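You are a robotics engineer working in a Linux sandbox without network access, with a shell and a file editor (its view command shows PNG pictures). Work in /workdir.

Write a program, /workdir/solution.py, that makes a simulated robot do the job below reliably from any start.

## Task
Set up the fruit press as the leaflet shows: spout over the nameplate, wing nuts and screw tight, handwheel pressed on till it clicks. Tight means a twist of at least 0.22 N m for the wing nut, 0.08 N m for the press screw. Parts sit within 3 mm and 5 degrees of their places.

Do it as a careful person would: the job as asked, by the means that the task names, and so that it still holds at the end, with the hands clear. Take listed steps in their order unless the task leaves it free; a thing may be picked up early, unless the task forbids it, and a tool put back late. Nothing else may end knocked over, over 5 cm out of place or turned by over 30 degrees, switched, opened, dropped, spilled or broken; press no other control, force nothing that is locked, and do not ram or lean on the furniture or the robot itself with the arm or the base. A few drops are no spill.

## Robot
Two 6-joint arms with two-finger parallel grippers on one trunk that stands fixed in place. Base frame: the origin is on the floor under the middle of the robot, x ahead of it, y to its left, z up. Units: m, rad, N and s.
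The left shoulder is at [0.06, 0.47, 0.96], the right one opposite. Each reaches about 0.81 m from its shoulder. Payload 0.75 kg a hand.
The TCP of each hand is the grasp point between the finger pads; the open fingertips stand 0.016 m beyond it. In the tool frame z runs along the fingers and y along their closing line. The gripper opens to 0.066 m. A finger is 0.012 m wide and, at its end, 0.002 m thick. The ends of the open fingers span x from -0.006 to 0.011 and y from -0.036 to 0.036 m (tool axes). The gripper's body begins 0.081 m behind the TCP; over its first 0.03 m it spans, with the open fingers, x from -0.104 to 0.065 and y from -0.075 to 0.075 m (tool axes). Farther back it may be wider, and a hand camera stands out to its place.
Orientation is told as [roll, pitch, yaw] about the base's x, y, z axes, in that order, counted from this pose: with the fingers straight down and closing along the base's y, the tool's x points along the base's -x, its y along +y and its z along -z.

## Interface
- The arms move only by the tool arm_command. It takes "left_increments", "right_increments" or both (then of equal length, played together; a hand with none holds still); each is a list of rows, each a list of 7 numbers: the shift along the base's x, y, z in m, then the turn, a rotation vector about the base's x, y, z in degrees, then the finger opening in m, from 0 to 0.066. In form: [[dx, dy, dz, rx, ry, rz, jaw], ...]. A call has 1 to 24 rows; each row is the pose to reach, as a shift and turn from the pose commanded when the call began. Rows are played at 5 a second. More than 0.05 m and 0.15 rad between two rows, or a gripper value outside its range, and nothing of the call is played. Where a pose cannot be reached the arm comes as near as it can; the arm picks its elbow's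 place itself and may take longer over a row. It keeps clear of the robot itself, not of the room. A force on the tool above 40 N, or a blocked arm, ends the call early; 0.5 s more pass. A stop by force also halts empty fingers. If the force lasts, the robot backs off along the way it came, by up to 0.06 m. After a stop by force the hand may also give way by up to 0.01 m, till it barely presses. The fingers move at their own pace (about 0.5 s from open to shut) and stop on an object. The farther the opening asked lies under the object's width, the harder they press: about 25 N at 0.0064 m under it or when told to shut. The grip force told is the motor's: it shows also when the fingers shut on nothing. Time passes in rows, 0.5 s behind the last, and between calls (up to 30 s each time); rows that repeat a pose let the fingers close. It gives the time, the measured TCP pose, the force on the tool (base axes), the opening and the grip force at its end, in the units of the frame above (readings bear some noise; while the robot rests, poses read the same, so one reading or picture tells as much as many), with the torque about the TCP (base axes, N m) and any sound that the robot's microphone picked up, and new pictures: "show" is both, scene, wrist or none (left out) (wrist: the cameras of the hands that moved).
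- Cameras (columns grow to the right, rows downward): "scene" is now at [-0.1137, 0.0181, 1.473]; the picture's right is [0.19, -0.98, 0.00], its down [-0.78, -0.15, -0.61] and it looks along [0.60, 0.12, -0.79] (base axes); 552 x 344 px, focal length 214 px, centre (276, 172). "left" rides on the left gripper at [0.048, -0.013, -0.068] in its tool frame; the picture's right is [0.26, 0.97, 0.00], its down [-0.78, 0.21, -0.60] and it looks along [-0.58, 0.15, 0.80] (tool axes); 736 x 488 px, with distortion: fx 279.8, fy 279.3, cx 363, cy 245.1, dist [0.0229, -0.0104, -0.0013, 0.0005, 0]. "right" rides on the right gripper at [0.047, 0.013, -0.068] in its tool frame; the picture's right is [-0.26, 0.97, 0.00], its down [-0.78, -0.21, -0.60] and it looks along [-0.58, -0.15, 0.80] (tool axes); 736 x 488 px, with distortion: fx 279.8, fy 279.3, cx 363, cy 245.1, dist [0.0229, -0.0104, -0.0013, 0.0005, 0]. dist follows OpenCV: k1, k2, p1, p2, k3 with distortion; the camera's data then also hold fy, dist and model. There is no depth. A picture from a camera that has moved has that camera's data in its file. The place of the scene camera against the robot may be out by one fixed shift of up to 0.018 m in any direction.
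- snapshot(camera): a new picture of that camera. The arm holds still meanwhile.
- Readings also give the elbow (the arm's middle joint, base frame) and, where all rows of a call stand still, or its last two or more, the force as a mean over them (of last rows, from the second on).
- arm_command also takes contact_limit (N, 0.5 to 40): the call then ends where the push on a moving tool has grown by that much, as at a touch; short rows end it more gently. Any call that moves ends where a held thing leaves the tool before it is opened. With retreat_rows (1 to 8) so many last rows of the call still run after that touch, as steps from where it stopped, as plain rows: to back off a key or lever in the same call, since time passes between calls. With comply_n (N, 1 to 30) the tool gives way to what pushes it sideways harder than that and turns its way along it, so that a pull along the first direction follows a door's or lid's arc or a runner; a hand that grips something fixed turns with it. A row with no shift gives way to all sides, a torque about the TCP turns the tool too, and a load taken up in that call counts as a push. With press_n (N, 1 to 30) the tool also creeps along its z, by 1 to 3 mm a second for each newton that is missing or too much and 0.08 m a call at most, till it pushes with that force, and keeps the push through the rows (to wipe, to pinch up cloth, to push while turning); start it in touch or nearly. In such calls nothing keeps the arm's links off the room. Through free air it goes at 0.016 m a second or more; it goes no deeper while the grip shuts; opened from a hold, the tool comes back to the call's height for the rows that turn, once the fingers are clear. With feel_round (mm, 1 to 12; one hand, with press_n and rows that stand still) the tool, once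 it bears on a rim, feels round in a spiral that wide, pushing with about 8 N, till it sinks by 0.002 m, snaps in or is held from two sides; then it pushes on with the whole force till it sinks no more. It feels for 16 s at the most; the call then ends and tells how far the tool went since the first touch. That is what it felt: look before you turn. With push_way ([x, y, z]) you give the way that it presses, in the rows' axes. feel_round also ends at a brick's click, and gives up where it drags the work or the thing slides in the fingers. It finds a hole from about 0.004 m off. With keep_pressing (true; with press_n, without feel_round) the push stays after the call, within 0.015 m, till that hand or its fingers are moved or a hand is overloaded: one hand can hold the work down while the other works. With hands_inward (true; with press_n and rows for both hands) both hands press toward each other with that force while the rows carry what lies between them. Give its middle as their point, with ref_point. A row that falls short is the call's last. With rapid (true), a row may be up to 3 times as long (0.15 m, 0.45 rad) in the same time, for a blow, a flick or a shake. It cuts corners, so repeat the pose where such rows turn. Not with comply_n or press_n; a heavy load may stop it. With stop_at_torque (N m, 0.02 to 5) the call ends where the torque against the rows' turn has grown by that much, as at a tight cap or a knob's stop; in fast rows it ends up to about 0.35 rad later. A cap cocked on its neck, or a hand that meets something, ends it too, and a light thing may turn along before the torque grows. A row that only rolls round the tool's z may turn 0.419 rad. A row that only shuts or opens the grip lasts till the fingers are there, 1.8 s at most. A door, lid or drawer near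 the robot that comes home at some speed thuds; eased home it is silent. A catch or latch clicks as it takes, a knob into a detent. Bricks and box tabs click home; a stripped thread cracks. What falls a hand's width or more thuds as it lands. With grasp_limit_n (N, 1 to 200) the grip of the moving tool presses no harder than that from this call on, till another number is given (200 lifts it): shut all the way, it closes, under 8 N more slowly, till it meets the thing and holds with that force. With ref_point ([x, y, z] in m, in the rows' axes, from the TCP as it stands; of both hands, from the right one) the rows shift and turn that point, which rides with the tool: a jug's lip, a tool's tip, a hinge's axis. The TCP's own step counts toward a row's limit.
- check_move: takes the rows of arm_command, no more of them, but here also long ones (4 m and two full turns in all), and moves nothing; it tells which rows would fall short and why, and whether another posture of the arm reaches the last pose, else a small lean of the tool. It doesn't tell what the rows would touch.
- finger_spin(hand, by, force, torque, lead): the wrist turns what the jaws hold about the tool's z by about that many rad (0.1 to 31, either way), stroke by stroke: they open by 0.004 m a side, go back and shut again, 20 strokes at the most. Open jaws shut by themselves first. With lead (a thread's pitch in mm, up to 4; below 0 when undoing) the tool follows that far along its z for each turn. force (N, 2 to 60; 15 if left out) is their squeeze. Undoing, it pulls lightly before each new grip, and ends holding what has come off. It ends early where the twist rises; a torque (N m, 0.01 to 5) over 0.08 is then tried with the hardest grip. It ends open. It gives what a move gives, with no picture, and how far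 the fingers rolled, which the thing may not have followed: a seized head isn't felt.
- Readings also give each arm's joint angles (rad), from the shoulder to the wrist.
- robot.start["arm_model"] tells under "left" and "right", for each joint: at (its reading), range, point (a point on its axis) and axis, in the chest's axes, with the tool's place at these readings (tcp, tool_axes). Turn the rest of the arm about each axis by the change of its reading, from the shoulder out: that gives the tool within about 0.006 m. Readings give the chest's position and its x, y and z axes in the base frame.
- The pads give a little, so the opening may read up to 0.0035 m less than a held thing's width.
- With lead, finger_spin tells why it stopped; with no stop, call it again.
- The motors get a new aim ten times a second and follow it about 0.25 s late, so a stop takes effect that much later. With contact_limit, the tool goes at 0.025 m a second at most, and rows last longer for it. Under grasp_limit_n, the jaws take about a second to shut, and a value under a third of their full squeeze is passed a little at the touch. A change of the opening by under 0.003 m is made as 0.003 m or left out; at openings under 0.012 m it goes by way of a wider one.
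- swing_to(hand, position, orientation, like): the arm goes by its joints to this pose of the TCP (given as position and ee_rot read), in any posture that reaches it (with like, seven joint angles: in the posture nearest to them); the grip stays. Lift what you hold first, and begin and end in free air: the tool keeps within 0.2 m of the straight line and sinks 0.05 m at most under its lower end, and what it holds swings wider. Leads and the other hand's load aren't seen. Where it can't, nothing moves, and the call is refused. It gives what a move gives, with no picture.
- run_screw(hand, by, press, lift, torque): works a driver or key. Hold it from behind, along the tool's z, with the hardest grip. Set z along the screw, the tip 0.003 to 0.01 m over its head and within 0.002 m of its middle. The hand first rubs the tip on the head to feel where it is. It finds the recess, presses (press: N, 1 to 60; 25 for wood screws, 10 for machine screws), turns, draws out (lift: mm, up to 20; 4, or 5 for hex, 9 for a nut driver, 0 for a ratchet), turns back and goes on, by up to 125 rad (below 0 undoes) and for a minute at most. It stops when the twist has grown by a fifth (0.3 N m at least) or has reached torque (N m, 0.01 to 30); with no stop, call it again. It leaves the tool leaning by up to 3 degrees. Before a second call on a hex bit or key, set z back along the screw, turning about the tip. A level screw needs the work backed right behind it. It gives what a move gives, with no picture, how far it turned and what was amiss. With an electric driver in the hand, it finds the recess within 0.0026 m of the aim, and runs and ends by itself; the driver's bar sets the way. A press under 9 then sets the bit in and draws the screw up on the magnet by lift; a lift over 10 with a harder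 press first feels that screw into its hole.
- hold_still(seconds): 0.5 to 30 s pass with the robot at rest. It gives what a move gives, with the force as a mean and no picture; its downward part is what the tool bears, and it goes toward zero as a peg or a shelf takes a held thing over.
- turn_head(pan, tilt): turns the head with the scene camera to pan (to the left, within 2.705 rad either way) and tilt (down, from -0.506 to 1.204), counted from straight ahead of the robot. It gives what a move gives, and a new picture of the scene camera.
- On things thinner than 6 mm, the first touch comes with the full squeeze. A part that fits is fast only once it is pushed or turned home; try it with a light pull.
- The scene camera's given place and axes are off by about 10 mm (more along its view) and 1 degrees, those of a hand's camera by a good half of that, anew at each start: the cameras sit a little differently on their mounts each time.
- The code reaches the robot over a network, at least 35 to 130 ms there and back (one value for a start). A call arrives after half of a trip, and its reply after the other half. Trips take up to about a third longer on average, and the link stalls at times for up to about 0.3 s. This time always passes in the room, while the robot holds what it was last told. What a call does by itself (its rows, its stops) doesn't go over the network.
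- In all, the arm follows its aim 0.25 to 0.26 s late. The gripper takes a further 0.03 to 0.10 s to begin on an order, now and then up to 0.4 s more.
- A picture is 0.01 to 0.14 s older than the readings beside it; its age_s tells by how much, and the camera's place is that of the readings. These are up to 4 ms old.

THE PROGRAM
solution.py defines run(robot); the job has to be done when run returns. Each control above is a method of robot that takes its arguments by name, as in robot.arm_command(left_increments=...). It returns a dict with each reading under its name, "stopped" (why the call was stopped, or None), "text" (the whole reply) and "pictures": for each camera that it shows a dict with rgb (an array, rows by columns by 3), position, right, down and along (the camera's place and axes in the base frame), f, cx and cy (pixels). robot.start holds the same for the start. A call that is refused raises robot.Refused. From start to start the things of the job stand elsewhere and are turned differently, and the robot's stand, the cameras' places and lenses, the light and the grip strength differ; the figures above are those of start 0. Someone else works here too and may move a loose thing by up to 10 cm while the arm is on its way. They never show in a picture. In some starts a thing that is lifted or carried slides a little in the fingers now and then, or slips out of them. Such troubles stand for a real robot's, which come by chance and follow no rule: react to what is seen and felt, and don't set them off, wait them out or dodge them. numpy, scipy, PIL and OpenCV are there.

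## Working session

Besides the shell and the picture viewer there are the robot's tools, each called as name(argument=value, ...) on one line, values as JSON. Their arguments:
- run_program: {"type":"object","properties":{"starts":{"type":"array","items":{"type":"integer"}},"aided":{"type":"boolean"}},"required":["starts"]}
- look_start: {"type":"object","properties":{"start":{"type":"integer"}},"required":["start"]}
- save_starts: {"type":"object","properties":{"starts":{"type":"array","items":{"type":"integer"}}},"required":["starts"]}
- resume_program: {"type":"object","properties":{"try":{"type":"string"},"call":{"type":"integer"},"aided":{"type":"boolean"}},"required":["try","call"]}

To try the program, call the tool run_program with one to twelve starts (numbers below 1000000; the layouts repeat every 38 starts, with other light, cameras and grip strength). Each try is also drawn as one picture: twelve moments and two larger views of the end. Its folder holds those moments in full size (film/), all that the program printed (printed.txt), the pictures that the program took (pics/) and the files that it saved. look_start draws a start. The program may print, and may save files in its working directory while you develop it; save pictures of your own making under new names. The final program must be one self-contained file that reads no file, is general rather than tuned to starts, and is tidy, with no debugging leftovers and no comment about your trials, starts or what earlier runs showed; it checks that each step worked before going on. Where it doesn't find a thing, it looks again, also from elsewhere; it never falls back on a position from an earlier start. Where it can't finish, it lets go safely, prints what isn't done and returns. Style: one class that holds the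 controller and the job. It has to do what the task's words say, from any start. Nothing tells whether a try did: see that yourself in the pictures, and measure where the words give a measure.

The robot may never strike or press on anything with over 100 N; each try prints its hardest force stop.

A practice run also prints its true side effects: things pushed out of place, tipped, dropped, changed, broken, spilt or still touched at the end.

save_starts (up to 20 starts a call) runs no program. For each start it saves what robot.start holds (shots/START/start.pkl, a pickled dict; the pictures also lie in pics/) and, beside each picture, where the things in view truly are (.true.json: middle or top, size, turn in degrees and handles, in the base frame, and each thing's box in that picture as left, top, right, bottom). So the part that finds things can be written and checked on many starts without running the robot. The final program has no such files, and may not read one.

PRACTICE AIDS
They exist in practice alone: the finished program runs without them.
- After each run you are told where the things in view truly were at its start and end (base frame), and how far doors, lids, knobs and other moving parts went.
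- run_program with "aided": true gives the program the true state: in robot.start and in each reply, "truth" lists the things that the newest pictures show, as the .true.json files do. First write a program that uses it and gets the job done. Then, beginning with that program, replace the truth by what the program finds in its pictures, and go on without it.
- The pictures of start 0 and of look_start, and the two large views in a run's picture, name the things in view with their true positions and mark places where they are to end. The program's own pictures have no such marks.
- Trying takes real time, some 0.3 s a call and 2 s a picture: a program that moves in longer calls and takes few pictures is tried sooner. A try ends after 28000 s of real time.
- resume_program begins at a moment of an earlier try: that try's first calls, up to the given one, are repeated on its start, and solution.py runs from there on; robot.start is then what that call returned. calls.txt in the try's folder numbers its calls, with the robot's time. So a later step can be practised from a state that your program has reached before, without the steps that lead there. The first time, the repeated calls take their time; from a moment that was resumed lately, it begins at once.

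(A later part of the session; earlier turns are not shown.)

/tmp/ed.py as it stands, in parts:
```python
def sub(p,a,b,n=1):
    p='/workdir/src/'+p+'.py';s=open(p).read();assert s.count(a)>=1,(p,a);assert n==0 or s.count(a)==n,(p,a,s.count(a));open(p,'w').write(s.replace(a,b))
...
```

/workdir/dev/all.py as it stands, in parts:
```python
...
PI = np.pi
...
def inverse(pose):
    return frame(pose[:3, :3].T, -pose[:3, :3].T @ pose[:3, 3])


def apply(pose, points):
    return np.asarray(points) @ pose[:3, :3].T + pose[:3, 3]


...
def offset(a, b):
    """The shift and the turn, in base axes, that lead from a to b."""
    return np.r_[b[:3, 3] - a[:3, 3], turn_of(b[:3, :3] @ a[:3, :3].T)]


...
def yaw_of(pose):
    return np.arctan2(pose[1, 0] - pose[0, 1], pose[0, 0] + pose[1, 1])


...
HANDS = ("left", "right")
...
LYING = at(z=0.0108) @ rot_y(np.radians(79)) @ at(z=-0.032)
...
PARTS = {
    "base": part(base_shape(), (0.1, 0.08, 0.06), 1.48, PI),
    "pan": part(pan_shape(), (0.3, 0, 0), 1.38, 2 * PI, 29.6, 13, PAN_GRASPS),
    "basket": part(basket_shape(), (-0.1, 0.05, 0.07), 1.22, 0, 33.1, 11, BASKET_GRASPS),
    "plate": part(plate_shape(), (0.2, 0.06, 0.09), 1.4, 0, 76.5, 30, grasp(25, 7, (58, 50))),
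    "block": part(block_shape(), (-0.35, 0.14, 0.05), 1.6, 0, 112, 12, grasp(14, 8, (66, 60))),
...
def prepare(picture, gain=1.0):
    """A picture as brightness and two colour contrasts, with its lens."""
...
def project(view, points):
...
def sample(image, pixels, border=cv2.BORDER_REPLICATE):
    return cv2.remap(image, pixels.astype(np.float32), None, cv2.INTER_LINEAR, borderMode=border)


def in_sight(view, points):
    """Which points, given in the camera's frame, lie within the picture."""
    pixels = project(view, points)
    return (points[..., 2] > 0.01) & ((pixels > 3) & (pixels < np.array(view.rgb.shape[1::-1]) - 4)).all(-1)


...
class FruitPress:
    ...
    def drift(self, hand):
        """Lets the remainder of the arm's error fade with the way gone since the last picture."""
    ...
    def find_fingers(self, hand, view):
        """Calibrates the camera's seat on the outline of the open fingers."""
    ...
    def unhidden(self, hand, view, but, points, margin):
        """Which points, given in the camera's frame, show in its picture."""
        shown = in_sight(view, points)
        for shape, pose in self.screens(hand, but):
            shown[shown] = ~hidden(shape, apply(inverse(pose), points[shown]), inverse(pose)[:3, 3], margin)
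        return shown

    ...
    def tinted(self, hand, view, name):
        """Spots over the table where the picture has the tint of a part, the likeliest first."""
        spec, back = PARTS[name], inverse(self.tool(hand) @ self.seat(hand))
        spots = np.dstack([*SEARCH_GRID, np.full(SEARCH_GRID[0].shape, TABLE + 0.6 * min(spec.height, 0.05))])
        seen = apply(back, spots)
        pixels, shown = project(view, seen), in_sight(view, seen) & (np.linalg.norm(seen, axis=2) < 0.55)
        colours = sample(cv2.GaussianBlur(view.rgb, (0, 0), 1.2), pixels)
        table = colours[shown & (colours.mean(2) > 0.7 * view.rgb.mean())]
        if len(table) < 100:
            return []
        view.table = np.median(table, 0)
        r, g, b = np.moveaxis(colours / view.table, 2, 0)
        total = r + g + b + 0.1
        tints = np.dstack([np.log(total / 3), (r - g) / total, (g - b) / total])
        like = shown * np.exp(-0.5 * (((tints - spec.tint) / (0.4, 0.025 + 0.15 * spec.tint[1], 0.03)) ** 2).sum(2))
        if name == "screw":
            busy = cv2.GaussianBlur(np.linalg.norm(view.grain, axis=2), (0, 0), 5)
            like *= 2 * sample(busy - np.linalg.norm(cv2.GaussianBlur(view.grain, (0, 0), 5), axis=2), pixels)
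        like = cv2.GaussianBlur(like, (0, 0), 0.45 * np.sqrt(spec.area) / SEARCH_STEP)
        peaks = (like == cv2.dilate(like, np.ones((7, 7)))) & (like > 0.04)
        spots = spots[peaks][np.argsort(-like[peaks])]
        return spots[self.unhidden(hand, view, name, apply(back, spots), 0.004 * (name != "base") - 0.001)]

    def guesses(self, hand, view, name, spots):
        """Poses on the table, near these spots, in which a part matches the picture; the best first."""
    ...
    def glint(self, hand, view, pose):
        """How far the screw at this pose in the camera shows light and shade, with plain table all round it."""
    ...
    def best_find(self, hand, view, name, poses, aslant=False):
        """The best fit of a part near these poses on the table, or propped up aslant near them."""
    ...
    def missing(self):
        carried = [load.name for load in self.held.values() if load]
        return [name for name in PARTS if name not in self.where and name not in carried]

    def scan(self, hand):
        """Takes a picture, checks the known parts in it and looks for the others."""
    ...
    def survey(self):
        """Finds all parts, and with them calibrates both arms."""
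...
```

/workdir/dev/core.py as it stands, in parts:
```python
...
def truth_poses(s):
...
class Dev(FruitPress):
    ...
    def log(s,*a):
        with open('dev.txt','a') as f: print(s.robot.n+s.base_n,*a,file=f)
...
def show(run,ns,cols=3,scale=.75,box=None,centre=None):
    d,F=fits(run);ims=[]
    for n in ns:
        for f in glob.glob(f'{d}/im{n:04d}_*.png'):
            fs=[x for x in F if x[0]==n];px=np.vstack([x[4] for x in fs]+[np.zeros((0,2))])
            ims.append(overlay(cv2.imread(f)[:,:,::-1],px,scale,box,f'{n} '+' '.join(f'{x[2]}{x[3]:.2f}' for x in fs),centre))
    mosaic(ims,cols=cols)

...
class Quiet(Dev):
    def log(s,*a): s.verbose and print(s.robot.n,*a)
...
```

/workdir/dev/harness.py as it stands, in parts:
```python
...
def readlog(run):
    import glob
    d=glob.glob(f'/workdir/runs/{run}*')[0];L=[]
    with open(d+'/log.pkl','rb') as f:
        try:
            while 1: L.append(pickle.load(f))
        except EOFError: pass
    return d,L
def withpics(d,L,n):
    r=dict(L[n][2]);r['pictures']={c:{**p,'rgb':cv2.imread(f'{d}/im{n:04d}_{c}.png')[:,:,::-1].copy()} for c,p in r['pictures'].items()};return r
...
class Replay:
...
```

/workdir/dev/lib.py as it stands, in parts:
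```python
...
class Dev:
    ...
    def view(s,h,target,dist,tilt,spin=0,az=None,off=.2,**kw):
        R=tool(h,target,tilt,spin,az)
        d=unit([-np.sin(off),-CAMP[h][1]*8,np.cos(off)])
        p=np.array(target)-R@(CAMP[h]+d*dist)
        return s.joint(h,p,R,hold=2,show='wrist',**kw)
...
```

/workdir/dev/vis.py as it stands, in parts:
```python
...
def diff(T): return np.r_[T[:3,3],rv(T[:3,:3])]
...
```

```bash
cd /workdir/dev; python3 - <<'EOF'
from core import *
d,L=readlog('040_start233')
for n in range(742,762):
    r=L[n][2]
    if L[n][0]!='arm_command': print(n,L[n][0]);continue
    rows=L[n][1]['left_increments']
    print(n,len(rows),np.round(np.array(rows[0])*[1e3,1e3,1e3,1,1,1,1e3],1),np.round(np.array(rows[-1])*[1e3,1e3,1e3,1,1,1,1e3],1),r['left_position'],r['left_joint angles'],r['left_gripper_width'])
print(L[755][2]['text'][:1500])
EOF
```

```text
742 3 [ 0.2 -0.1 -0.5 -0.   0.1  0.7  0. ] [ 0.2 -0.1 -0.5 -0.   0.1  0.7  0. ] [0.4165, 0.0474, 0.9238] [0.89, 0.824, 0.0, 0.738, -0.058, 1.62, -2.489] 0.0166
743 2 [ 0.  0.  0.  0.  0.  0. 54.] [ 0.  0.  0.  0.  0.  0. 54.] [0.417, 0.0471, 0.9232] [0.89, 0.822, 0.0, 0.742, -0.058, 1.613, -2.489] 0.0536
744 10 [ 0.5 -0.3 -0.5  0.1 -0.   0.  54. ] [   0.5   -0.3   -0.5    7.3    7.4 -179.7   54. ] [0.4169, 0.0475, 0.926] [0.89, 0.824, 0.0, 0.73, -0.058, 1.625, 0.653] 0.0536
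745 snapshot
746 2 [-0.2  1.3  5.6 -0.7 -0.2  0.4 54. ] [-0.2  1.3  5.6 -0.7 -0.2  0.4 54. ] [0.4156, 0.0475, 0.9234] [0.89, 0.817, 0.0, 0.75, -0.054, 1.611, 0.658] 0.0536
747 2 [0. 0. 0. 0. 0. 0. 0.] [0. 0. 0. 0. 0. 0. 0.] [0.4156, 0.0477, 0.9235] [0.89, 0.817, 0.0, 0.75, -0.052, 1.611, 0.658] 0.0166
748 24 [-0.8 -0.6 -5.5  0.5  0.4 -0.1  0. ] [ -0.8  -0.6  -5.5  -7.2  -6.2 178.6   0. ] [0.4174, 0.0479, 0.9231] [0.888, 0.822, 0.0, 0.742, -0.054, 1.614, -1.904] 0.0166
749 3 [ 0.   0.   0.   0.1  0.1 -1.7  0. ] [ 0.   0.   0.   0.1  0.1 -1.7  0. ] [0.4175, 0.048, 0.923] [0.888, 0.822, 0.0, 0.744, -0.054, 1.613, -1.922] 0.0166
750 3 [ 0.   0.   0.   0.1  0.1 -1.7  0. ] [ 0.   0.   0.   0.1  0.1 -1.7  0. ] [0.4175, 0.0479, 0.923] [0.888, 0.82, 0.0, 0.744, -0.054, 1.613, -1.948] 0.0166
751 3 [ 0.   0.   0.   0.1  0.1 -1.7  0. ] [ 0.   0.   0.   0.1  0.1 -1.7  0. ] [0.4175, 0.0479, 0.923] [0.888, 0.82, 0.0, 0.745, -0.056, 1.613, -1.979] 0.0166
752 6 [ 0.1 -0.  -0.1 -0.1 -0.1  0.9  0. ] [  0.1  -0.   -0.1   1.    1.1 -29.    0. ] [0.4175, 0.0475, 0.9229] [0.888, 0.82, 0.0, 0.745, -0.056, 1.609, -2.491] 0.0166
753 3 [ 0.  -0.4 -0.1 -0.  -0.2  0.5  0. ] [ 0.  -0.4 -0.1 -0.  -0.2  0.5  0. ] [0.4175, 0.0474, 0.9229] [0.888, 0.82, 0.0, 0.744, -0.056, 1.611, -2.489] 0.0166
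754 2 [ 0.  0.  0.  0.  0.  0. 54.] [ 0.  0.  0.  0.  0.  0. 54.] [0.4176, 0.0474, 0.923] [0.888, 0.822, 0.0, 0.744, -0.056, 1.611, -2.489] 0.0536
755 10 [ 0.1 -0.1  0.1 -0.   0.   0.1 54. ] [   0.1   -0.1    0.1    7.2    7.  -179.6   54. ] [0.4041, 0.0407, 0.918] [0.911, 0.82, 0.0, 0.764, -0.045, 1.607, 0.63] 0.0536
756 snapshot
757 2 [ 3.  -3.  13.8 -2.  -1.6  0.4 54. ] [ 3.  -3.  13.8 -2.  -1.6  0.4 54. ] [0.4206, 0.0473, 0.9233] [0.883, 0.81, 0.0, 0.764, -0.051, 1.583, 0.667] 0.0536
758 2 [-7.   3.9 -9.6  1.8  1.4 -0.3 54. ] [-7.   3.9 -9.6  1.8  1.4 -0.3 54. ] [0.4164, 0.0494, 0.9193] [0.887, 0.806, 0.0, 0.785, -0.054, 1.583, 0.667] 0.0536
759 2 [ 0.8 -2.5  2.7 -0.5 -0.4 -0.3 54. ] [ 0.8 -2.5  2.7 -0.5 -0.4 -0.3 54. ] [0.4146, 0.048, 0.9198] [0.892, 0.806, 0.0, 0.784, -0.054, 1.585, 0.663] 0.0536
760 2 [0. 0. 0. 0. 0. 0. 0.] [0. 0. 0. 0. 0. 0. 0.] [0.4156, 0.0484, 0.9199] [0.89, 0.805, 0.0, 0.784, -0.056, 1.581, 0.665] 0.0166
761 24 [ 0.4  1.8 -7.4  0.5  0.5  0.3  0. ] [  0.4   1.8  -7.4  -8.2  -5.4 178.7   0. ] [0.4186, 0.048, 0.9196] [0.887, 0.806, 0.0, 0.782, -0.058, 1.573, -2.487] 0.0166
clock: 1185.0
left_position: [0.4041, 0.0407, 0.918]
left_ee_rot: [0.066, 0.012, -0.279]
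left_force: [-4.0, -0.5, 1.1]
left_ft_torque: [0.12, 0.14, -0.17]
left_gripper_width: 0.0536
left_grasp_force: 0.6
left_joint angles: [0.911, 0.82, 0.0, 0.764, -0.045, 1.607, 0.63]
left_elbow: [0.219, 0.2651, 1.1208]
right_position: [0.3003, -0.4649, 1.0875]
right_ee_rot: [0.021, -0.209, -0.066]
right_force: [-0.3, -0.1, 0.7]
right_ft_torque: [-0.02, -0.02, -0.02]
right_gripper_width: 0.0296
right_grasp_force: 0.1
right_joint angles: [0.017, -0.527, 0.0, 1.986, 0.003, 1.473, 0.082]
right_elbow: [-0.0401, -0.472, 1.2489]
left joints allow a turn about the tool's z of: [3.665, -2.269]
chest position: [-0.0003, -0.0002, 0.9599]
chest axes: [[1.0, 0.0, 0.0002], [0.0, 1.0, -0.0001], [-0.0002, 0.0001, 1.0]]
head pan, tilt: [-0.11, 0.939]
stops so far: 1
```

```bash
cd /workdir/dev; python3 - <<'EOF'
from core import *
show('040_start233',[745,756],2,1.0)
EOF
```

```text
(no output)
```

View /workdir/dev/v.png

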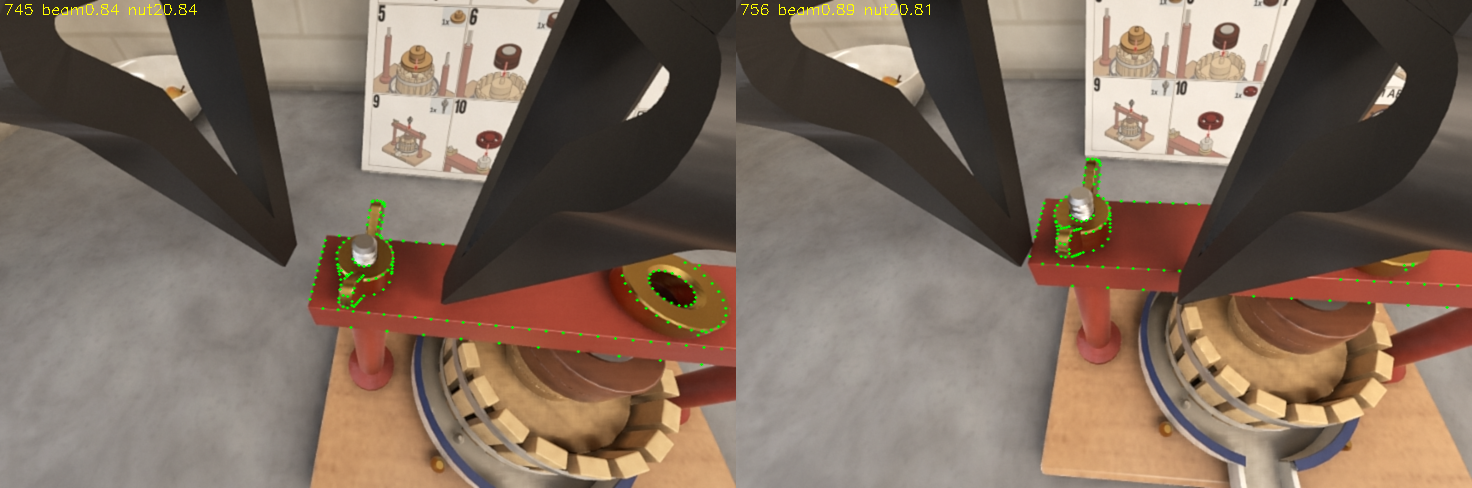

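```bash
cd /workdir/dev; python3 - <<'EOF'
from core import *
show('040_start239',[21,23,25,27],2,1.0)
EOF
```

```text
(no output)
```

View /workdir/dev/v.png

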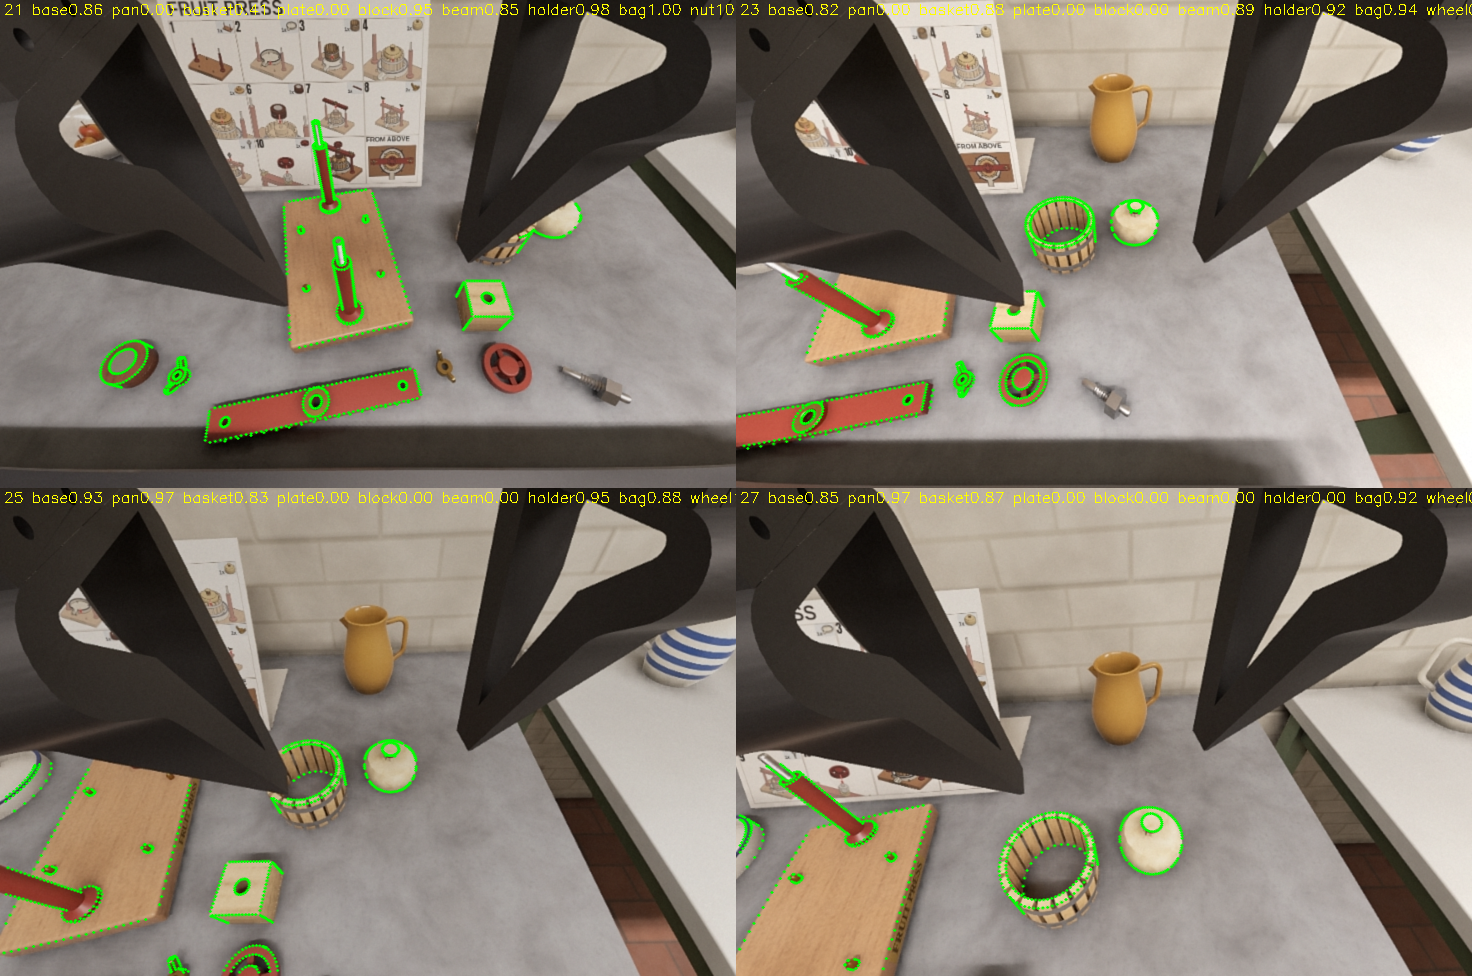

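```bash
cd /workdir/dev; cat t33.py; cat > t36.py <<'EOF'
from core import *
os.chdir('/tmp')
class S(Quiet):
    verbose=False
    def search(s,hand,view,name,*a,**k):
        if name=='screw' and s.robot.n in (21,23):
            sp=s.tinted(hand,view,name);print(s.robot.n,'spots',sp[:10,:2].round(3).tolist())
            G=s.guesses(hand,view,name,sp[:6])
            for g in G[:12]:
                f=s.best_find(hand,view,name,[g]);print(g[:2,3].round(3),np.degrees(yaw_of(g@inverse(LYING))).round(),round(f.quality,2),f.quality and (round(f.score,2),round(f.likeness,2),round(s.glint(hand,view,f.pose),2),round(f.share,2)))
            print('base',s.where['base'][:3,3])
        return super().search(hand,view,name,*a,**k)
r=Replay('040_start239',24);s=S(r)
try: s.survey()
except End: pass
EOF
python3 t36.py
```

```text
from core import *
os.chdir('/tmp')
class T(Quiet):
    verbose=False
    def picture(s,h): return s.v
for r in sorted(glob.glob('/workdir/runs/039_start*'))[int(sys.argv[1])::2]:
    S=int(r.split('start')[1]);d,L=readlog(r.split('/')[-1]);n=int(open(d+'/state_partsf.n').read());s=T(Record(start=withpics(d,L,0),n=0));P=truth_poses(S);cal=set();t=time.time();sur=[]
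    s.log=lambda *a: sur.append(a[5]) if a[0]=='sight' and a[3]>.7 else 0
    for i in range(1,n+1):
        if 'left_position' in L[i][2]: s.reading=L[i][2]
        if L[i][0]!='snapshot' or L[i+1][0]=='snapshot': continue
        h=L[i][1]['camera'];p=withpics(d,L,i)['pictures'][h];s.drift(h);s.v=v=prepare(p);v.keen=prepare(p,2)
        if h not in cal and s.find_fingers(h,v): cal.add(h)
        s.scan(h)
    err={n:min((offset(P[m],s.where[n])[:2] for m in P if m.rstrip('12')==n.rstrip('12')),key=np.linalg.norm) for n in s.where}
    print(S,round(time.time()-t),'s holder',(err['holder']*1e3).round(),'worst',max((round(np.linalg.norm(e)*1e3),n) for n,e in err.items()),s.missing(),'sur',max(sur),*[f"{h[0]} q{np.degrees(s.error[h][JOINTS]).round(1)}" for h in HANDS],flush=True)
21 spots [[0.257, -0.396], [0.428, -0.312], [0.59, -0.132], [0.404, -0.258], [0.584, -0.024], [0.287, -0.21], [0.314, -0.255], [0.554, 0.039], [0.335, -0.192], [0.506, -0.171]]
[ 0.279 -0.362] -119.0 0.0 0.0
[ 0.604 -0.044] -172.0 0.0 0.0
[ 0.266 -0.355] -102.0 0.0 0.0
[ 0.422 -0.32 ] 53.0 0.17 (np.float32(0.41), np.float64(0.33), 1, np.float64(0.18))
[ 0.41  -0.325] 86.0 0.04 (np.float32(0.16), np.float64(0.1), np.float64(0.23), np.float64(0.6))
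[ 0.596 -0.031] -155.0 0.0 0.0
[ 0.528 -0.134] 18.0 0.02 (np.float32(0.58), np.float64(0.62), np.float64(0.13), np.float64(0.1))
[ 0.64  -0.147] 121.0 0.0 0.0
[ 0.397 -0.307] 102.0 0.0 0.0
[ 0.409 -0.302] 119.0 0.22 (np.float32(0.24), np.float64(0.3), np.float64(0.63), np.float64(0.52))
[ 0.26  -0.256] 68.0 0.0 0.0
[ 0.249 -0.246] 51.0 0.0 0.0
base [ 0.4411 -0.0753  0.74  ]
23 spots [[0.554, -0.384], [0.257, -0.399], [0.542, -0.483], [0.491, -0.384], [0.287, -0.21], [0.32, -0.3], [0.293, -0.024], [0.434, -0.657], [0.2, -0.579]]
[ 0.277 -0.361] -119.0 0.4 (np.float32(0.79), np.float64(0.47), np.float64(0.32), np.float64(1.0))
[ 0.544 -0.363] 174.0 0.0 0.0
[ 0.561 -0.398] -172.0 0.0 0.0
[ 0.511 -0.38 ] 156.0 0.22 (np.float32(0.45), np.float64(0.34), np.float64(0.51), np.float64(0.43))
[ 0.566 -0.392] 172.0 0.06 (np.float32(0.27), np.float64(0.11), np.float64(0.17), np.float64(0.78))
[ 0.535 -0.493] 121.0 0.0 (np.float32(0.26), np.float64(-0.26), np.float64(0.83), np.float64(0.1))
[ 0.306 -0.195] -170.0 0.1 (np.float32(0.23), np.float64(0.19), np.float64(0.24), np.float64(0.98))
[ 0.275 -0.372] -102.0 0.21 (np.float32(0.31), np.float64(0.27), np.float64(0.36), np.float64(1.0))
[ 0.334 -0.246] -102.0 0.11 (np.float32(0.63), np.float64(0.29), np.float64(0.49), np.float64(0.2))
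[ 0.288 -0.306] 53.0 0.32 (np.float32(0.3), np.float64(0.14), np.float64(0.79), np.float64(0.75))
[ 0.321 -0.184] -137.0 0.52 (np.float32(0.28), np.float64(0.24), 1, np.float64(0.94))
[ 0.569 -0.472] 173.0 0.0 0.0
base [ 0.441 -0.074  0.74 ]
```

```bash
cd /workdir/dev; cat > t36.py <<'EOF'
from core import *
os.chdir('/tmp')
class S(Quiet):
    verbose=False
    def glint(self,hand,view,pose):
        angle = np.arange(40) * PI / 20
        around = apply(pose @ inverse(LYING), np.c_[0.052 * np.cos(angle), 0.034 * np.sin(angle), 0 * angle])
        shown, pixels = self.unhidden(hand, view, "screw", around, 0.004), project(view, around)[None]
        colour = np.log((sample(cv2.GaussianBlur(view.rgb, (0, 0), 2), pixels)[0] + 1) / view.table)
        calm = sample(cv2.GaussianBlur(view.slope, (0, 0), 2), pixels)[0] < 1.5 + 2 * np.percentile(view.slope, 25)
        body = np.mgrid[0:0.001, -0.004:0.0041:0.002, 0:0.064:0.002].reshape(3, -1).T
        dark, light = np.percentile(sample(view.tones, project(view, apply(pose, body))[None])[0, :, 0], [5, 95])
        if getattr(self,'talk',0): print(shown.sum(),calm.sum(),view.table,colour.mean(1).round(2),np.ptp(colour,axis=1).round(2),dark,light)
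        return super().glint(hand,view,pose)
    def search(s,hand,view,name,*a,**k):
        if name=='screw' and s.robot.n in (21,23):
            sp=s.tinted(hand,view,name)
            G=s.guesses(hand,view,name,sp[:6]);s.talk=1
            for g in G[:1]:
                f=s.best_find(hand,view,name,[g]);print(g[:2,3].round(3),np.degrees(yaw_of(g@inverse(LYING))).round(),round(f.quality,2))
            s.talk=0
        return super().search(hand,view,name,*a,**k)
r=Replay('040_start239',24);s=S(r)
try: s.survey()
except End: pass
EOF
python3 t36.py
```

```text
40 32 [146.4469 129.721  119.9791] [ 0.3   0.3   0.28  0.28  0.26  0.23  0.22  0.2   0.16  0.2   0.22  0.21  0.22  0.21  0.21  0.21  0.21  0.18  0.15  0.14  0.14  0.16  0.19  0.19  0.19  0.2   0.23  0.26
  0.29  0.3   0.31  0.3   0.2   0.06 -0.08 -0.16 -0.08  0.07  0.22  0.28] [0.16 0.16 0.15 0.15 0.15 0.14 0.14 0.14 0.15 0.15 0.15 0.15 0.15 0.15 0.15 0.15 0.15 0.15 0.14 0.14 0.14 0.14 0.15 0.15 0.15 0.15 0.16 0.16 0.16 0.16 0.16 0.16 0.15
 0.14 0.12 0.11 0.12 0.14 0.15 0.15] 73.83715286254883 186.30157318115224
[ 0.279 -0.362] -119.0 0.0
40 33 [176.6749 161.2167 149.2624] [ 0.17  0.18  0.17  0.16  0.17  0.15  0.14  0.12  0.1   0.14  0.17  0.16  0.16  0.16  0.16  0.17  0.17  0.14  0.1   0.09  0.09  0.11  0.13  0.12  0.12  0.12  0.15  0.17
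  0.18  0.19  0.2   0.18  0.1  -0.07 -0.23 -0.32 -0.24 -0.06  0.08  0.15] [0.12 0.12 0.12 0.12 0.12 0.12 0.12 0.11 0.12 0.12 0.12 0.13 0.13 0.13 0.12 0.13 0.12 0.12 0.12 0.11 0.11 0.12 0.12 0.12 0.12 0.12 0.13 0.13 0.13 0.13 0.13 0.12 0.12
 0.11 0.08 0.07 0.08 0.1  0.12 0.12] 92.85893821716309 205.01510391235345
[ 0.277 -0.361] -119.0 0.4
```

```bash
cd /workdir/dev; cat ed.py; cat two.sh; ls ../runs | cut -d_ -f1 | uniq -c | tail -12; python3 - <<'EOF'
from ed import *
sub('e_find','''        table = colours[shown & (colours.mean(2) > 0.7 * view.rgb.mean())]
        if len(table) < 100:
            return []
        view.table = np.median(table, 0)
''','''        table = colours[::5, ::5][shown[::5, ::5] & self.unhidden(hand, view, None, seen[::5, ::5], 0.005)]
        table = table[table.mean(1) > 0.5 * view.rgb.mean()]
        if len(table) < 20:
            return []
        view.table = commonest(table)
''')
sub('c_cam','''def in_sight(''','''def commonest(colours):
    """The middle one of the colours that have the commonest hue."""
    hues = np.diff(np.log(colours + 1))
    tree = cKDTree(hues)
    return np.median(colours[max(tree.query_ball_point(hues[::len(hues) // 200 + 1], 0.04), key=len)], 0)


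def in_sight(''')
EOF
python3 t36.py
```

```text
def sub(p,a,b,n=1):
    p='/workdir/src/'+p+'.py';s=open(p).read();assert s.count(a)>=1,(p,a);assert n==0 or s.count(a)==n,(p,a,s.count(a));open(p,'w').write(s.replace(a,b))
def func(p,name,new):
    import re
    p='/workdir/src/'+p+'.py';s=open(p).read();m=re.search(r'^( *)def '+name+r'\(.*?(?=^\1def |^\1# ---|^def |^\S|\Z)',s,re.S|re.M) if False else None
    L=s.split('\n');i=[k for k,l in enumerate(L) if l.lstrip().startswith('def '+name+'(')];assert len(i)==1,(p,name,i);i=i[0];ind=len(L[i])-len(L[i].lstrip());j=i+1
    while j<len(L) and (not L[j].strip() or len(L[j])-len(L[j].lstrip())>ind): j+=1
    while not L[j-1].strip(): j-=1
    open(p,'w').write('\n'.join(L[:i]+new.strip('\n').split('\n')+L[j:]))
export OMP_NUM_THREADS=1 OPENBLAS_NUM_THREADS=1; cd /workdir/dev; (python3 $1 0 $2 > /tmp/o1 2>&1 & python3 $1 1 $2 >/tmp/o2 2>&1; wait); cat /tmp/o1 /tmp/o2
      1 029
      1 030
      1 031
      1 032
      3 033
     12 034
      4 035
      1 036
      6 037
     12 038
     12 039
      4 040
40 32 [145.6597 139.2816 136.7426] [ 0.23  0.23  0.22  0.22  0.2   0.17  0.15  0.13  0.1   0.13  0.15  0.15  0.15  0.14  0.15  0.15  0.14  0.12  0.08  0.07  0.08  0.1   0.12  0.12  0.13  0.14  0.17  0.19
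  0.22  0.24  0.24  0.23  0.13 -0.02 -0.15 -0.23 -0.15 -0.    0.15  0.21] [0.02 0.02 0.02 0.02 0.01 0.01 0.01 0.01 0.01 0.01 0.01 0.02 0.02 0.01 0.01 0.02 0.02 0.01 0.01 0.   0.   0.01 0.01 0.01 0.01 0.02 0.02 0.02 0.03 0.03 0.02 0.02 0.01
 0.01 0.02 0.02 0.02 0.   0.01 0.02] 73.83715286254883 186.3568801879882
[ 0.279 -0.361] -119.0 1.45
```

```bash
cd /workdir/dev; cat > t33.py <<'EOF'
from core import *
os.chdir('/tmp')
class T(Quiet):
    verbose=False
    def picture(s,h): return s.v
R=[r for p in sys.argv[2].split(',') for r in sorted(glob.glob(f'/workdir/runs/{p}_start*'))]
for r in R[int(sys.argv[1])::2]:
    S=int(r.split('start')[1]);d,L=readlog(r.split('/')[-1]);s=T(Record(start=withpics(d,L,0),n=0));P=truth_poses(S);cal=set();t=time.time();sur=[];k=0;best={}
    def log(*a):
        if a[0]=='search': best[a[2]]=max(best.get(a[2],0),a[3]/PARTS[a[2]].sure)
    s.log=log
    for i in range(1,len(L)-1):
        if 'left_position' in L[i][2]: s.reading=L[i][2]
        if L[i][0]!='snapshot': continue
        h=L[i][1]['camera'];p=withpics(d,L,i)['pictures'][h]
        tot=p['rgb'].astype(np.float32)+(tot if L[i-1][0]=='snapshot' else 0)
        if L[i+1][0]=='snapshot': continue
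        p['rgb']=tot;s.drift(h);s.v=v=prepare(p);v.keen=prepare(p,2)
        if h not in cal and s.find_fingers(h,v): cal.add(h)
        s.scan(h);k+=1
        if k==12: break
    err={n:min((offset(P[m],s.where[n])[:2] for m in P if m.rstrip('12')==n.rstrip('12')),key=np.linalg.norm) for n in s.where}
    print(S,round(time.time()-t),'s worst',max((round(np.linalg.norm(e)*1e3),n) for n,e in err.items()),[(n,round(best.get(n,0),2)) for n in s.missing()],'screw',round(best.get('screw',0),2),flush=True)
EOF
(sh two.sh t33.py 038,039,040 > /tmp/t33.out 2>&1 &) ; awk '$1>=620 && $1<=660' ../runs/040_start228/dev.txt | cut -c1-150; python3 - <<'EOF'
from core import *
show('040_start228',[633,641],2,1.0)
EOF
```

```text
623 sight right beam 0.82 157 0.6 True [0.1 0.  0.1]
623 sight right nut2 0.79 87 0.8 True [ 0.1  0.1 -0.2]
624 settle True 1 [-0.5 -0.4  2.3 -0.5  0.1  0.1] -> [ 0.6 -0.3 -0.2 -0.1  0.3 -0. ]
627 STROKE 3.14 0.06 5.9 [2.8 3.2 0.1] 0.0164
631 sight right beam 0.78 157 0.5 True [-0.  -0.1  0.1]
631 sight right nut2 0.75 87 0.7 True [-0.  -0.1  0.1]
634 settle True 3 [ 0.2  1.8  3.3  0.   0.2 -0.6] -> [ 0.3  0.9 -0.2 -0.4  0.   0.2]
637 STROKE 3.16 0.05 5.3 [0.2 0.4 0.6] 0.0164
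641 sight right beam 0.13 157 0.6 False [0. 0. 0.]
641 sight right nut2 0.49 80 0.9 False [0. 0. 0.]
641 TROUBLE tighten the nut2 the nut2 is not on its thread
648 sight left base 0.85 253 7.0 False [0. 0. 0.]
648 sight left base 0.85 252 3.8 True [-19.8  -4.4   0.2]
652 sight right base 0.76 89 1.8 True [-3.9 -1.4  0.5]
653 sight right beam 0.91 61 2.2 True [ 2.1 -1.8 -0.5]
653 sight right nut2 0.86 80 1.5 True [ 5.3 -1.6 -1.9]
656 settle True 3 [ -6.4   3.   20.6  -0.4   0.  132.2] -> [ 0.7 -1.3 -2.6 -0.6 -0.2 -0.4]
```

View /workdir/dev/v.png

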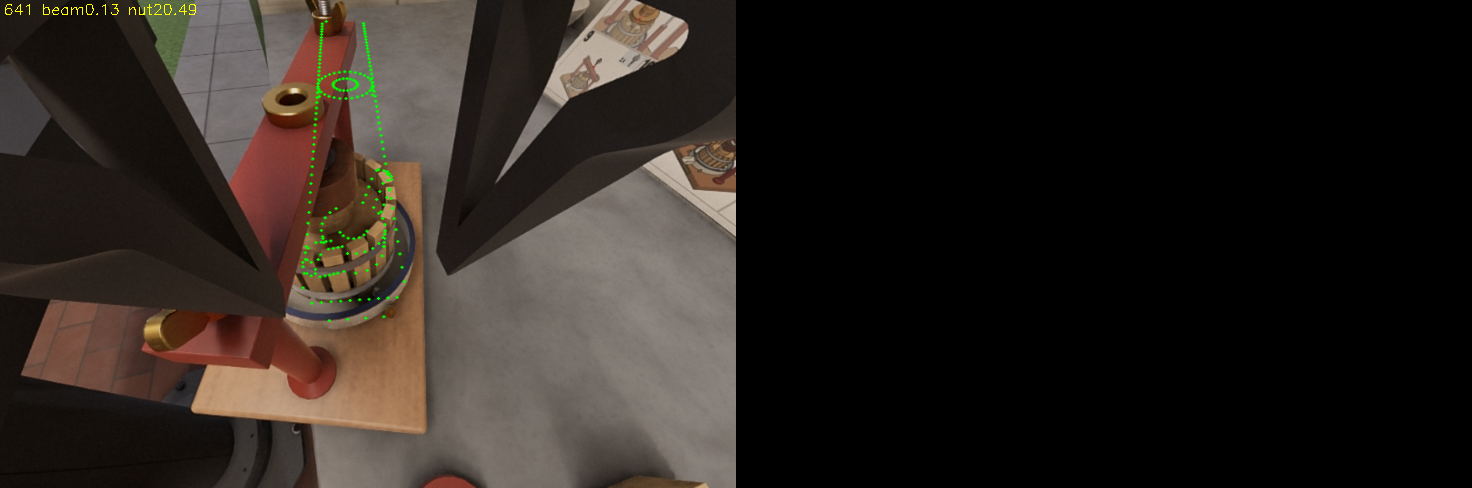

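```bash
cd /workdir/dev; python3 - <<'EOF'
from core import *
d,L=readlog('040_start228')
for n in range(626,642):
    r=L[n][2]
    if L[n][0]!='arm_command': print(n,L[n][0]);continue
    rows=L[n][1]['right_increments'];T={t['name']:t for t in r.get('truth',[])}
    print(n,len(rows),np.round(np.array(rows[0])*[1e3,1e3,1e3,1,1,1,1e3],1),np.round(np.array(rows[-1])*[1e3,1e3,1e3,1,1,1,1e3],1),r['right_position'],r['right_joint angles'],r['right_force'],T['press base']['centre'],T['press base']['yaw'])
# statistics: how the tool moves in roll-backs
for run in sorted(glob.glob('/workdir/runs/039_*')+glob.glob('/workdir/runs/040_*')):
    d,L=readlog(run.split('/')[-1]);out=[]
    for n in range(2,len(L)):
        if L[n][0]!='arm_command' or L[n-1][0]!='arm_command': continue
        for h in HANDS:
            rows=L[n][1].get(h+'_increments')
            if rows and abs(rows[-1][6]-.054)<1e-6 and rows[-1][5]<-100 and np.linalg.norm(rows[-1][:3])<.012:
                out.append((np.array(L[n][2][h+'_position'])-L[n-1][2][h+'_position'])*1e3)
    if out:
        o=np.array(out);print(run[-12:],len(o),'dz',np.sort(o[:,2])[[0,1,len(o)//2,-1]].round(1),'xy',np.sort(np.hypot(o[:,0],o[:,1]))[[len(o)//2,-2,-1]].round(1))
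EOF
```

```text
626 24 [-0.4  0.3  1.1 -0.  -0.1  0.3  0. ] [ -0.4   0.3   1.1   4.7 -16.2 178.7   0. ] [0.4031, -0.0296, 0.9315] [0.88, 0.777, 0.0, 0.799, 0.08, 1.538, 2.489] [2.8, 3.4, -0.1] [0.425, 0.065, 0.833] -101.0
627 1 [ 0.  0.  0. -0. -0.  0.  0.] [ 0.  0.  0. -0. -0.  0.  0.] [0.4031, -0.0296, 0.9315] [0.88, 0.777, 0.0, 0.799, 0.08, 1.538, 2.489] [2.8, 3.2, 0.1] [0.425, 0.065, 0.833] -101.0
628 3 [-0.5  1.9 -0.3  0.1 -0.1  0.7  0. ] [-0.5  1.9 -0.3  0.1 -0.1  0.7  0. ] [0.4031, -0.0297, 0.9315] [0.88, 0.777, 0.0, 0.801, 0.08, 1.538, 2.489] [-0.2, -0.6, -0.3] [0.425, 0.065, 0.833] -101.0
629 2 [ 0.  0.  0.  0.  0.  0. 54.] [ 0.  0.  0.  0.  0.  0. 54.] [0.4033, -0.0297, 0.9317] [0.88, 0.777, 0.0, 0.799, 0.079, 1.538, 2.489] [-0.9, -0.9, -1.4] [0.425, 0.065, 0.833] -101.0
630 10 [ 0.2 -0.1  0.2 -0.  -0.   0.1 54. ] [   0.2   -0.1    0.2   -4.6   16.6 -179.1   54. ] [0.4038, -0.0293, 0.9362] [0.881, 0.775, 0.0, 0.785, 0.077, 1.55, -0.653] [-3.3, -3.9, -0.6] [0.425, 0.065, 0.833] -101.0
631 snapshot
632 2 [ 1.2 -2.5  7.   0.4 -0.7  0.6 54. ] [ 1.2 -2.5  7.   0.4 -0.7  0.6 54. ] [0.4044, -0.0303, 0.9367] [0.881, 0.777, 0.0, 0.784, 0.072, 1.553, -0.658] [4.6, 5.2, 1.5] [0.425, 0.065, 0.833] -101.0
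633 2 [-0.8  0.1 -1.6  0.2  0.2  0.1 54. ] [-0.8  0.1 -1.6  0.2  0.2  0.1 54. ] [0.4042, -0.0298, 0.9359] [0.881, 0.777, 0.0, 0.785, 0.073, 1.55, -0.665] [5.4, 5.2, 0.5] [0.425, 0.065, 0.833] -101.0
634 2 [-0.2 -0.5 -1.1 -0.1  0.1  0.  54. ] [-0.2 -0.5 -1.1 -0.1  0.1  0.  54. ] [0.4039, -0.0302, 0.9326] [0.881, 0.777, 0.0, 0.798, 0.073, 1.541, -0.667] [4.9, 6.5, 1.0] [0.425, 0.065, 0.833] -101.0
635 2 [0. 0. 0. 0. 0. 0. 0.] [0. 0. 0. 0. 0. 0. 0.] [0.4035, -0.0302, 0.9327] [0.881, 0.775, 0.0, 0.798, 0.075, 1.541, -0.667] [2.5, 3.3, 1.6] [0.425, 0.065, 0.833] -101.0
636 24 [-0.6  1.1 -6.9 -0.6  0.4  0.   0. ] [ -0.6   1.1  -6.9   3.2 -17.2 177.6   0. ] [0.4031, -0.0312, 0.9319] [0.881, 0.757, 0.0, 0.833, 0.072, 1.513, 2.491] [0.7, 1.0, 0.0] [0.425, 0.065, 0.833] -101.0
637 1 [ 0.  0.  0.  0.  0. -0.  0.] [ 0.  0.  0.  0.  0. -0.  0.] [0.4031, -0.0312, 0.9318] [0.881, 0.757, 0.0, 0.834, 0.072, 1.513, 2.491] [0.2, 0.4, 0.6] [0.425, 0.065, 0.833] -101.0
638 3 [-0.4 -1.  -0.9  0.3 -0.5  0.5  0. ] [-0.4 -1.  -0.9  0.3 -0.5  0.5  0. ] [0.4033, -0.0311, 0.9318] [0.881, 0.752, 0.0, 0.843, 0.072, 1.503, 2.492] [4.9, 4.8, 5.7] [0.425, 0.065, 0.833] -101.0
639 2 [ 0.  0.  0.  0.  0.  0. 54.] [ 0.  0.  0.  0.  0.  0. 54.] [0.4025, -0.0318, 0.9273] [0.881, 0.752, 0.0, 0.857, 0.072, 1.492, 2.487] [4.9, 5.4, 0.9] [0.425, 0.065, 0.833] -101.0
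640 10 [-0.5 -0.5 -4.5 -0.  -0.1  0.2 54. ] [  -0.5   -0.5   -4.5   -2.2   17.4 -178.9   54. ] [0.4061, -0.0369, 0.9225] [0.873, 0.752, 0.0, 0.874, 0.068, 1.484, -0.658] [0.3, -1.1, -1.1] [0.402, 0.058, 0.833] -110.0
641 snapshot
039_start190 6 dz [-0.5 -0.4  0.1  1.3] xy [0.6 1.1 1.2]
039_start192 9 dz [-1.8 -0.8 -0.4  1.8] xy [0.6 1.1 1.4]
039_start193 18 dz [-3.2 -1.7  0.1  1.7] xy [1.  1.2 1.4]
039_start194 20 dz [-2.5 -2.  -0.1  1.6] xy [0.8 1.6 2.3]
039_start198 21 dz [-2.  -2.  -0.3  0.4] xy [0.7 1.5 1.5]
039_start200 5 dz [-0.5 -0.4  0.   0.2] xy [0.6 0.6 0.6]
039_start202 12 dz [-1.2 -1.  -0.3  0.3] xy [0.8 1.5 1.8]
039_start204 17 dz [-5.  -3.4  0.   3.3] xy [0.6 1.5 8.1]
039_start206 10 dz [-3.2 -0.3  0.2  3.8] xy [1.1 1.3 3.5]
040_start228 16 dz [-4.8 -2.6 -0.3  4.5] xy [0.8 1.8 6.2]
040_start233 17 dz [-5.  -2.5 -0.2  2.8] xy [ 0.7  1.9 15.1]
040_start243 20 dz [-2.  -1.5 -0.3  0.3] xy [0.8 1.3 1.5]
```

```bash
cd /workdir/dev; python3 - <<'EOF'
from core import *
d,L=readlog('040_start233')
for n in range(396,405):
    r=L[n][2]
    if L[n][0]!='arm_command': print(n,L[n][0]);continue
    rows=L[n][1]['right_increments'];T={t['name']:t for t in r.get('truth',[])}
    print(n,len(rows),r['right_position'],r['right_ee_rot'],r['right_joint angles'],r['right_force'],[(T[k]['centre'],T[k]['yaw'],T[k]['tilt']) for k in ('press base','press beam') if k in T])
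print(np.round(np.array(L[400][1]['right_increments'])*[1e3,1e3,1e3,1,1,1,1e3],1)[:8]);print(L[400][2]['text'][-600:])
show('040_start233',[399,404],2,1.0)
EOF
```

```text
396 2 [0.2944, 0.1259, 0.7615] [0.042, -0.433, 1.058] [1.203, 1.004, 0.0, 1.007, -0.03, 0.698, 0.154] [0.5, 1.4, 1.7] [([0.409, -0.054, 0.833], -93.0, 0), ([0.298, 0.126, 0.752], 65.0, 0)]
397 2 [0.2945, 0.125, 0.761] [0.044, -0.428, 1.057] [1.201, 1.005, 0.0, 1.007, -0.026, 0.702, 0.15] [-2.3, -4.6, 1.4] [([0.409, -0.054, 0.833], -93.0, 0), ([0.297, 0.125, 0.752], 65.0, 0)]
398 5 [0.2918, 0.122, 0.7879] [0.04, -0.408, 1.057] [1.204, 0.951, 0.0, 1.011, -0.026, 0.77, 0.152] [3.8, 7.8, -5.4] [([0.409, -0.054, 0.833], -93.0, 0), ([0.294, 0.122, 0.779], 65.0, 0)]
399 snapshot
400 16 [0.2749, 0.0792, 0.7629] [0.019, -0.258, 1.06] [1.204, 0.911, 0.0, 1.147, -0.024, 0.824, 0.155] [-2.2, -4.8, -3.4] [([0.409, -0.054, 0.833], -93.0, 0), ([0.277, 0.077, 0.755], 65.0, 1)]
401 2 [0.2751, 0.0795, 0.7632] [0.019, -0.26, 1.06] [1.204, 0.911, 0.0, 1.147, -0.024, 0.826, 0.155] [-2.8, -6.0, -2.6] [([0.409, -0.054, 0.833], -93.0, 0), ([0.277, 0.077, 0.755], 65.0, 1)]
402 4 [0.2754, 0.0781, 0.7786] [0.014, -0.253, 1.061] [1.204, 0.883, 0.0, 1.143, -0.028, 0.864, 0.154] [1.0, 3.3, -6.3] [([0.409, -0.054, 0.833], -93.0, 0), ([0.278, 0.076, 0.771], 65.0, 0)]
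403 3 [0.2752, 0.0779, 0.8063] [0.014, -0.252, 1.061] [1.203, 0.838, 0.0, 1.131, -0.026, 0.922, 0.152] [-0.7, 0.3, -5.8] [([0.409, -0.054, 0.833], -93.0, 0), ([0.278, 0.076, 0.798], 65.0, 0)]
404 snapshot
[[  -3.8  -10.1   30.5   -0.    -0.    -0.     0. ]
 [  -8.4  -22.2   59.9   -0.    -0.    -0.1    0. ]
 [ -13.7  -36.2   87.9   -0.    -0.    -0.1    0. ]
 [ -19.7  -52.1  114.4   -0.    -0.    -0.1    0. ]
 [ -24.9  -65.6  133.8   -0.    -0.    -0.1    0. ]
 [   0.7  -81.   142.2   -1.5   -0.1    2.3    0. ]
 [  24.6  -97.5  151.2   -2.6   -0.     5.1    0. ]
 [  48.4 -116.3  161.4   -3.3    0.1    8.3    0. ]]
0.2749, 0.0792, 0.7629]
right_ee_rot: [0.019, -0.258, 1.06]
right_force: [-2.2, -4.8, -3.4]
right_ft_torque: [0.03, -0.03, 0.03]
right_gripper_width: 0.0318
right_grasp_force: 30.4
right_joint angles: [1.204, 0.911, 0.0, 1.147, -0.024, 0.824, 0.155]
right_elbow: [0.1579, -0.215, 1.097]
right joints allow a turn about the tool's z of: [2.793, -3.142]
chest position: [-0.0002, -0.0003, 0.9599]
chest axes: [[1.0, 0.0, 0.0], [0.0, 1.0, 0.0], [0.0, 0.0, 1.0]]
head pan, tilt: [-0.11, 0.939]
stops so far: 1
stopped in row 4 (right hand): the arm was blocked; the commanded pose is now the measured one
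```

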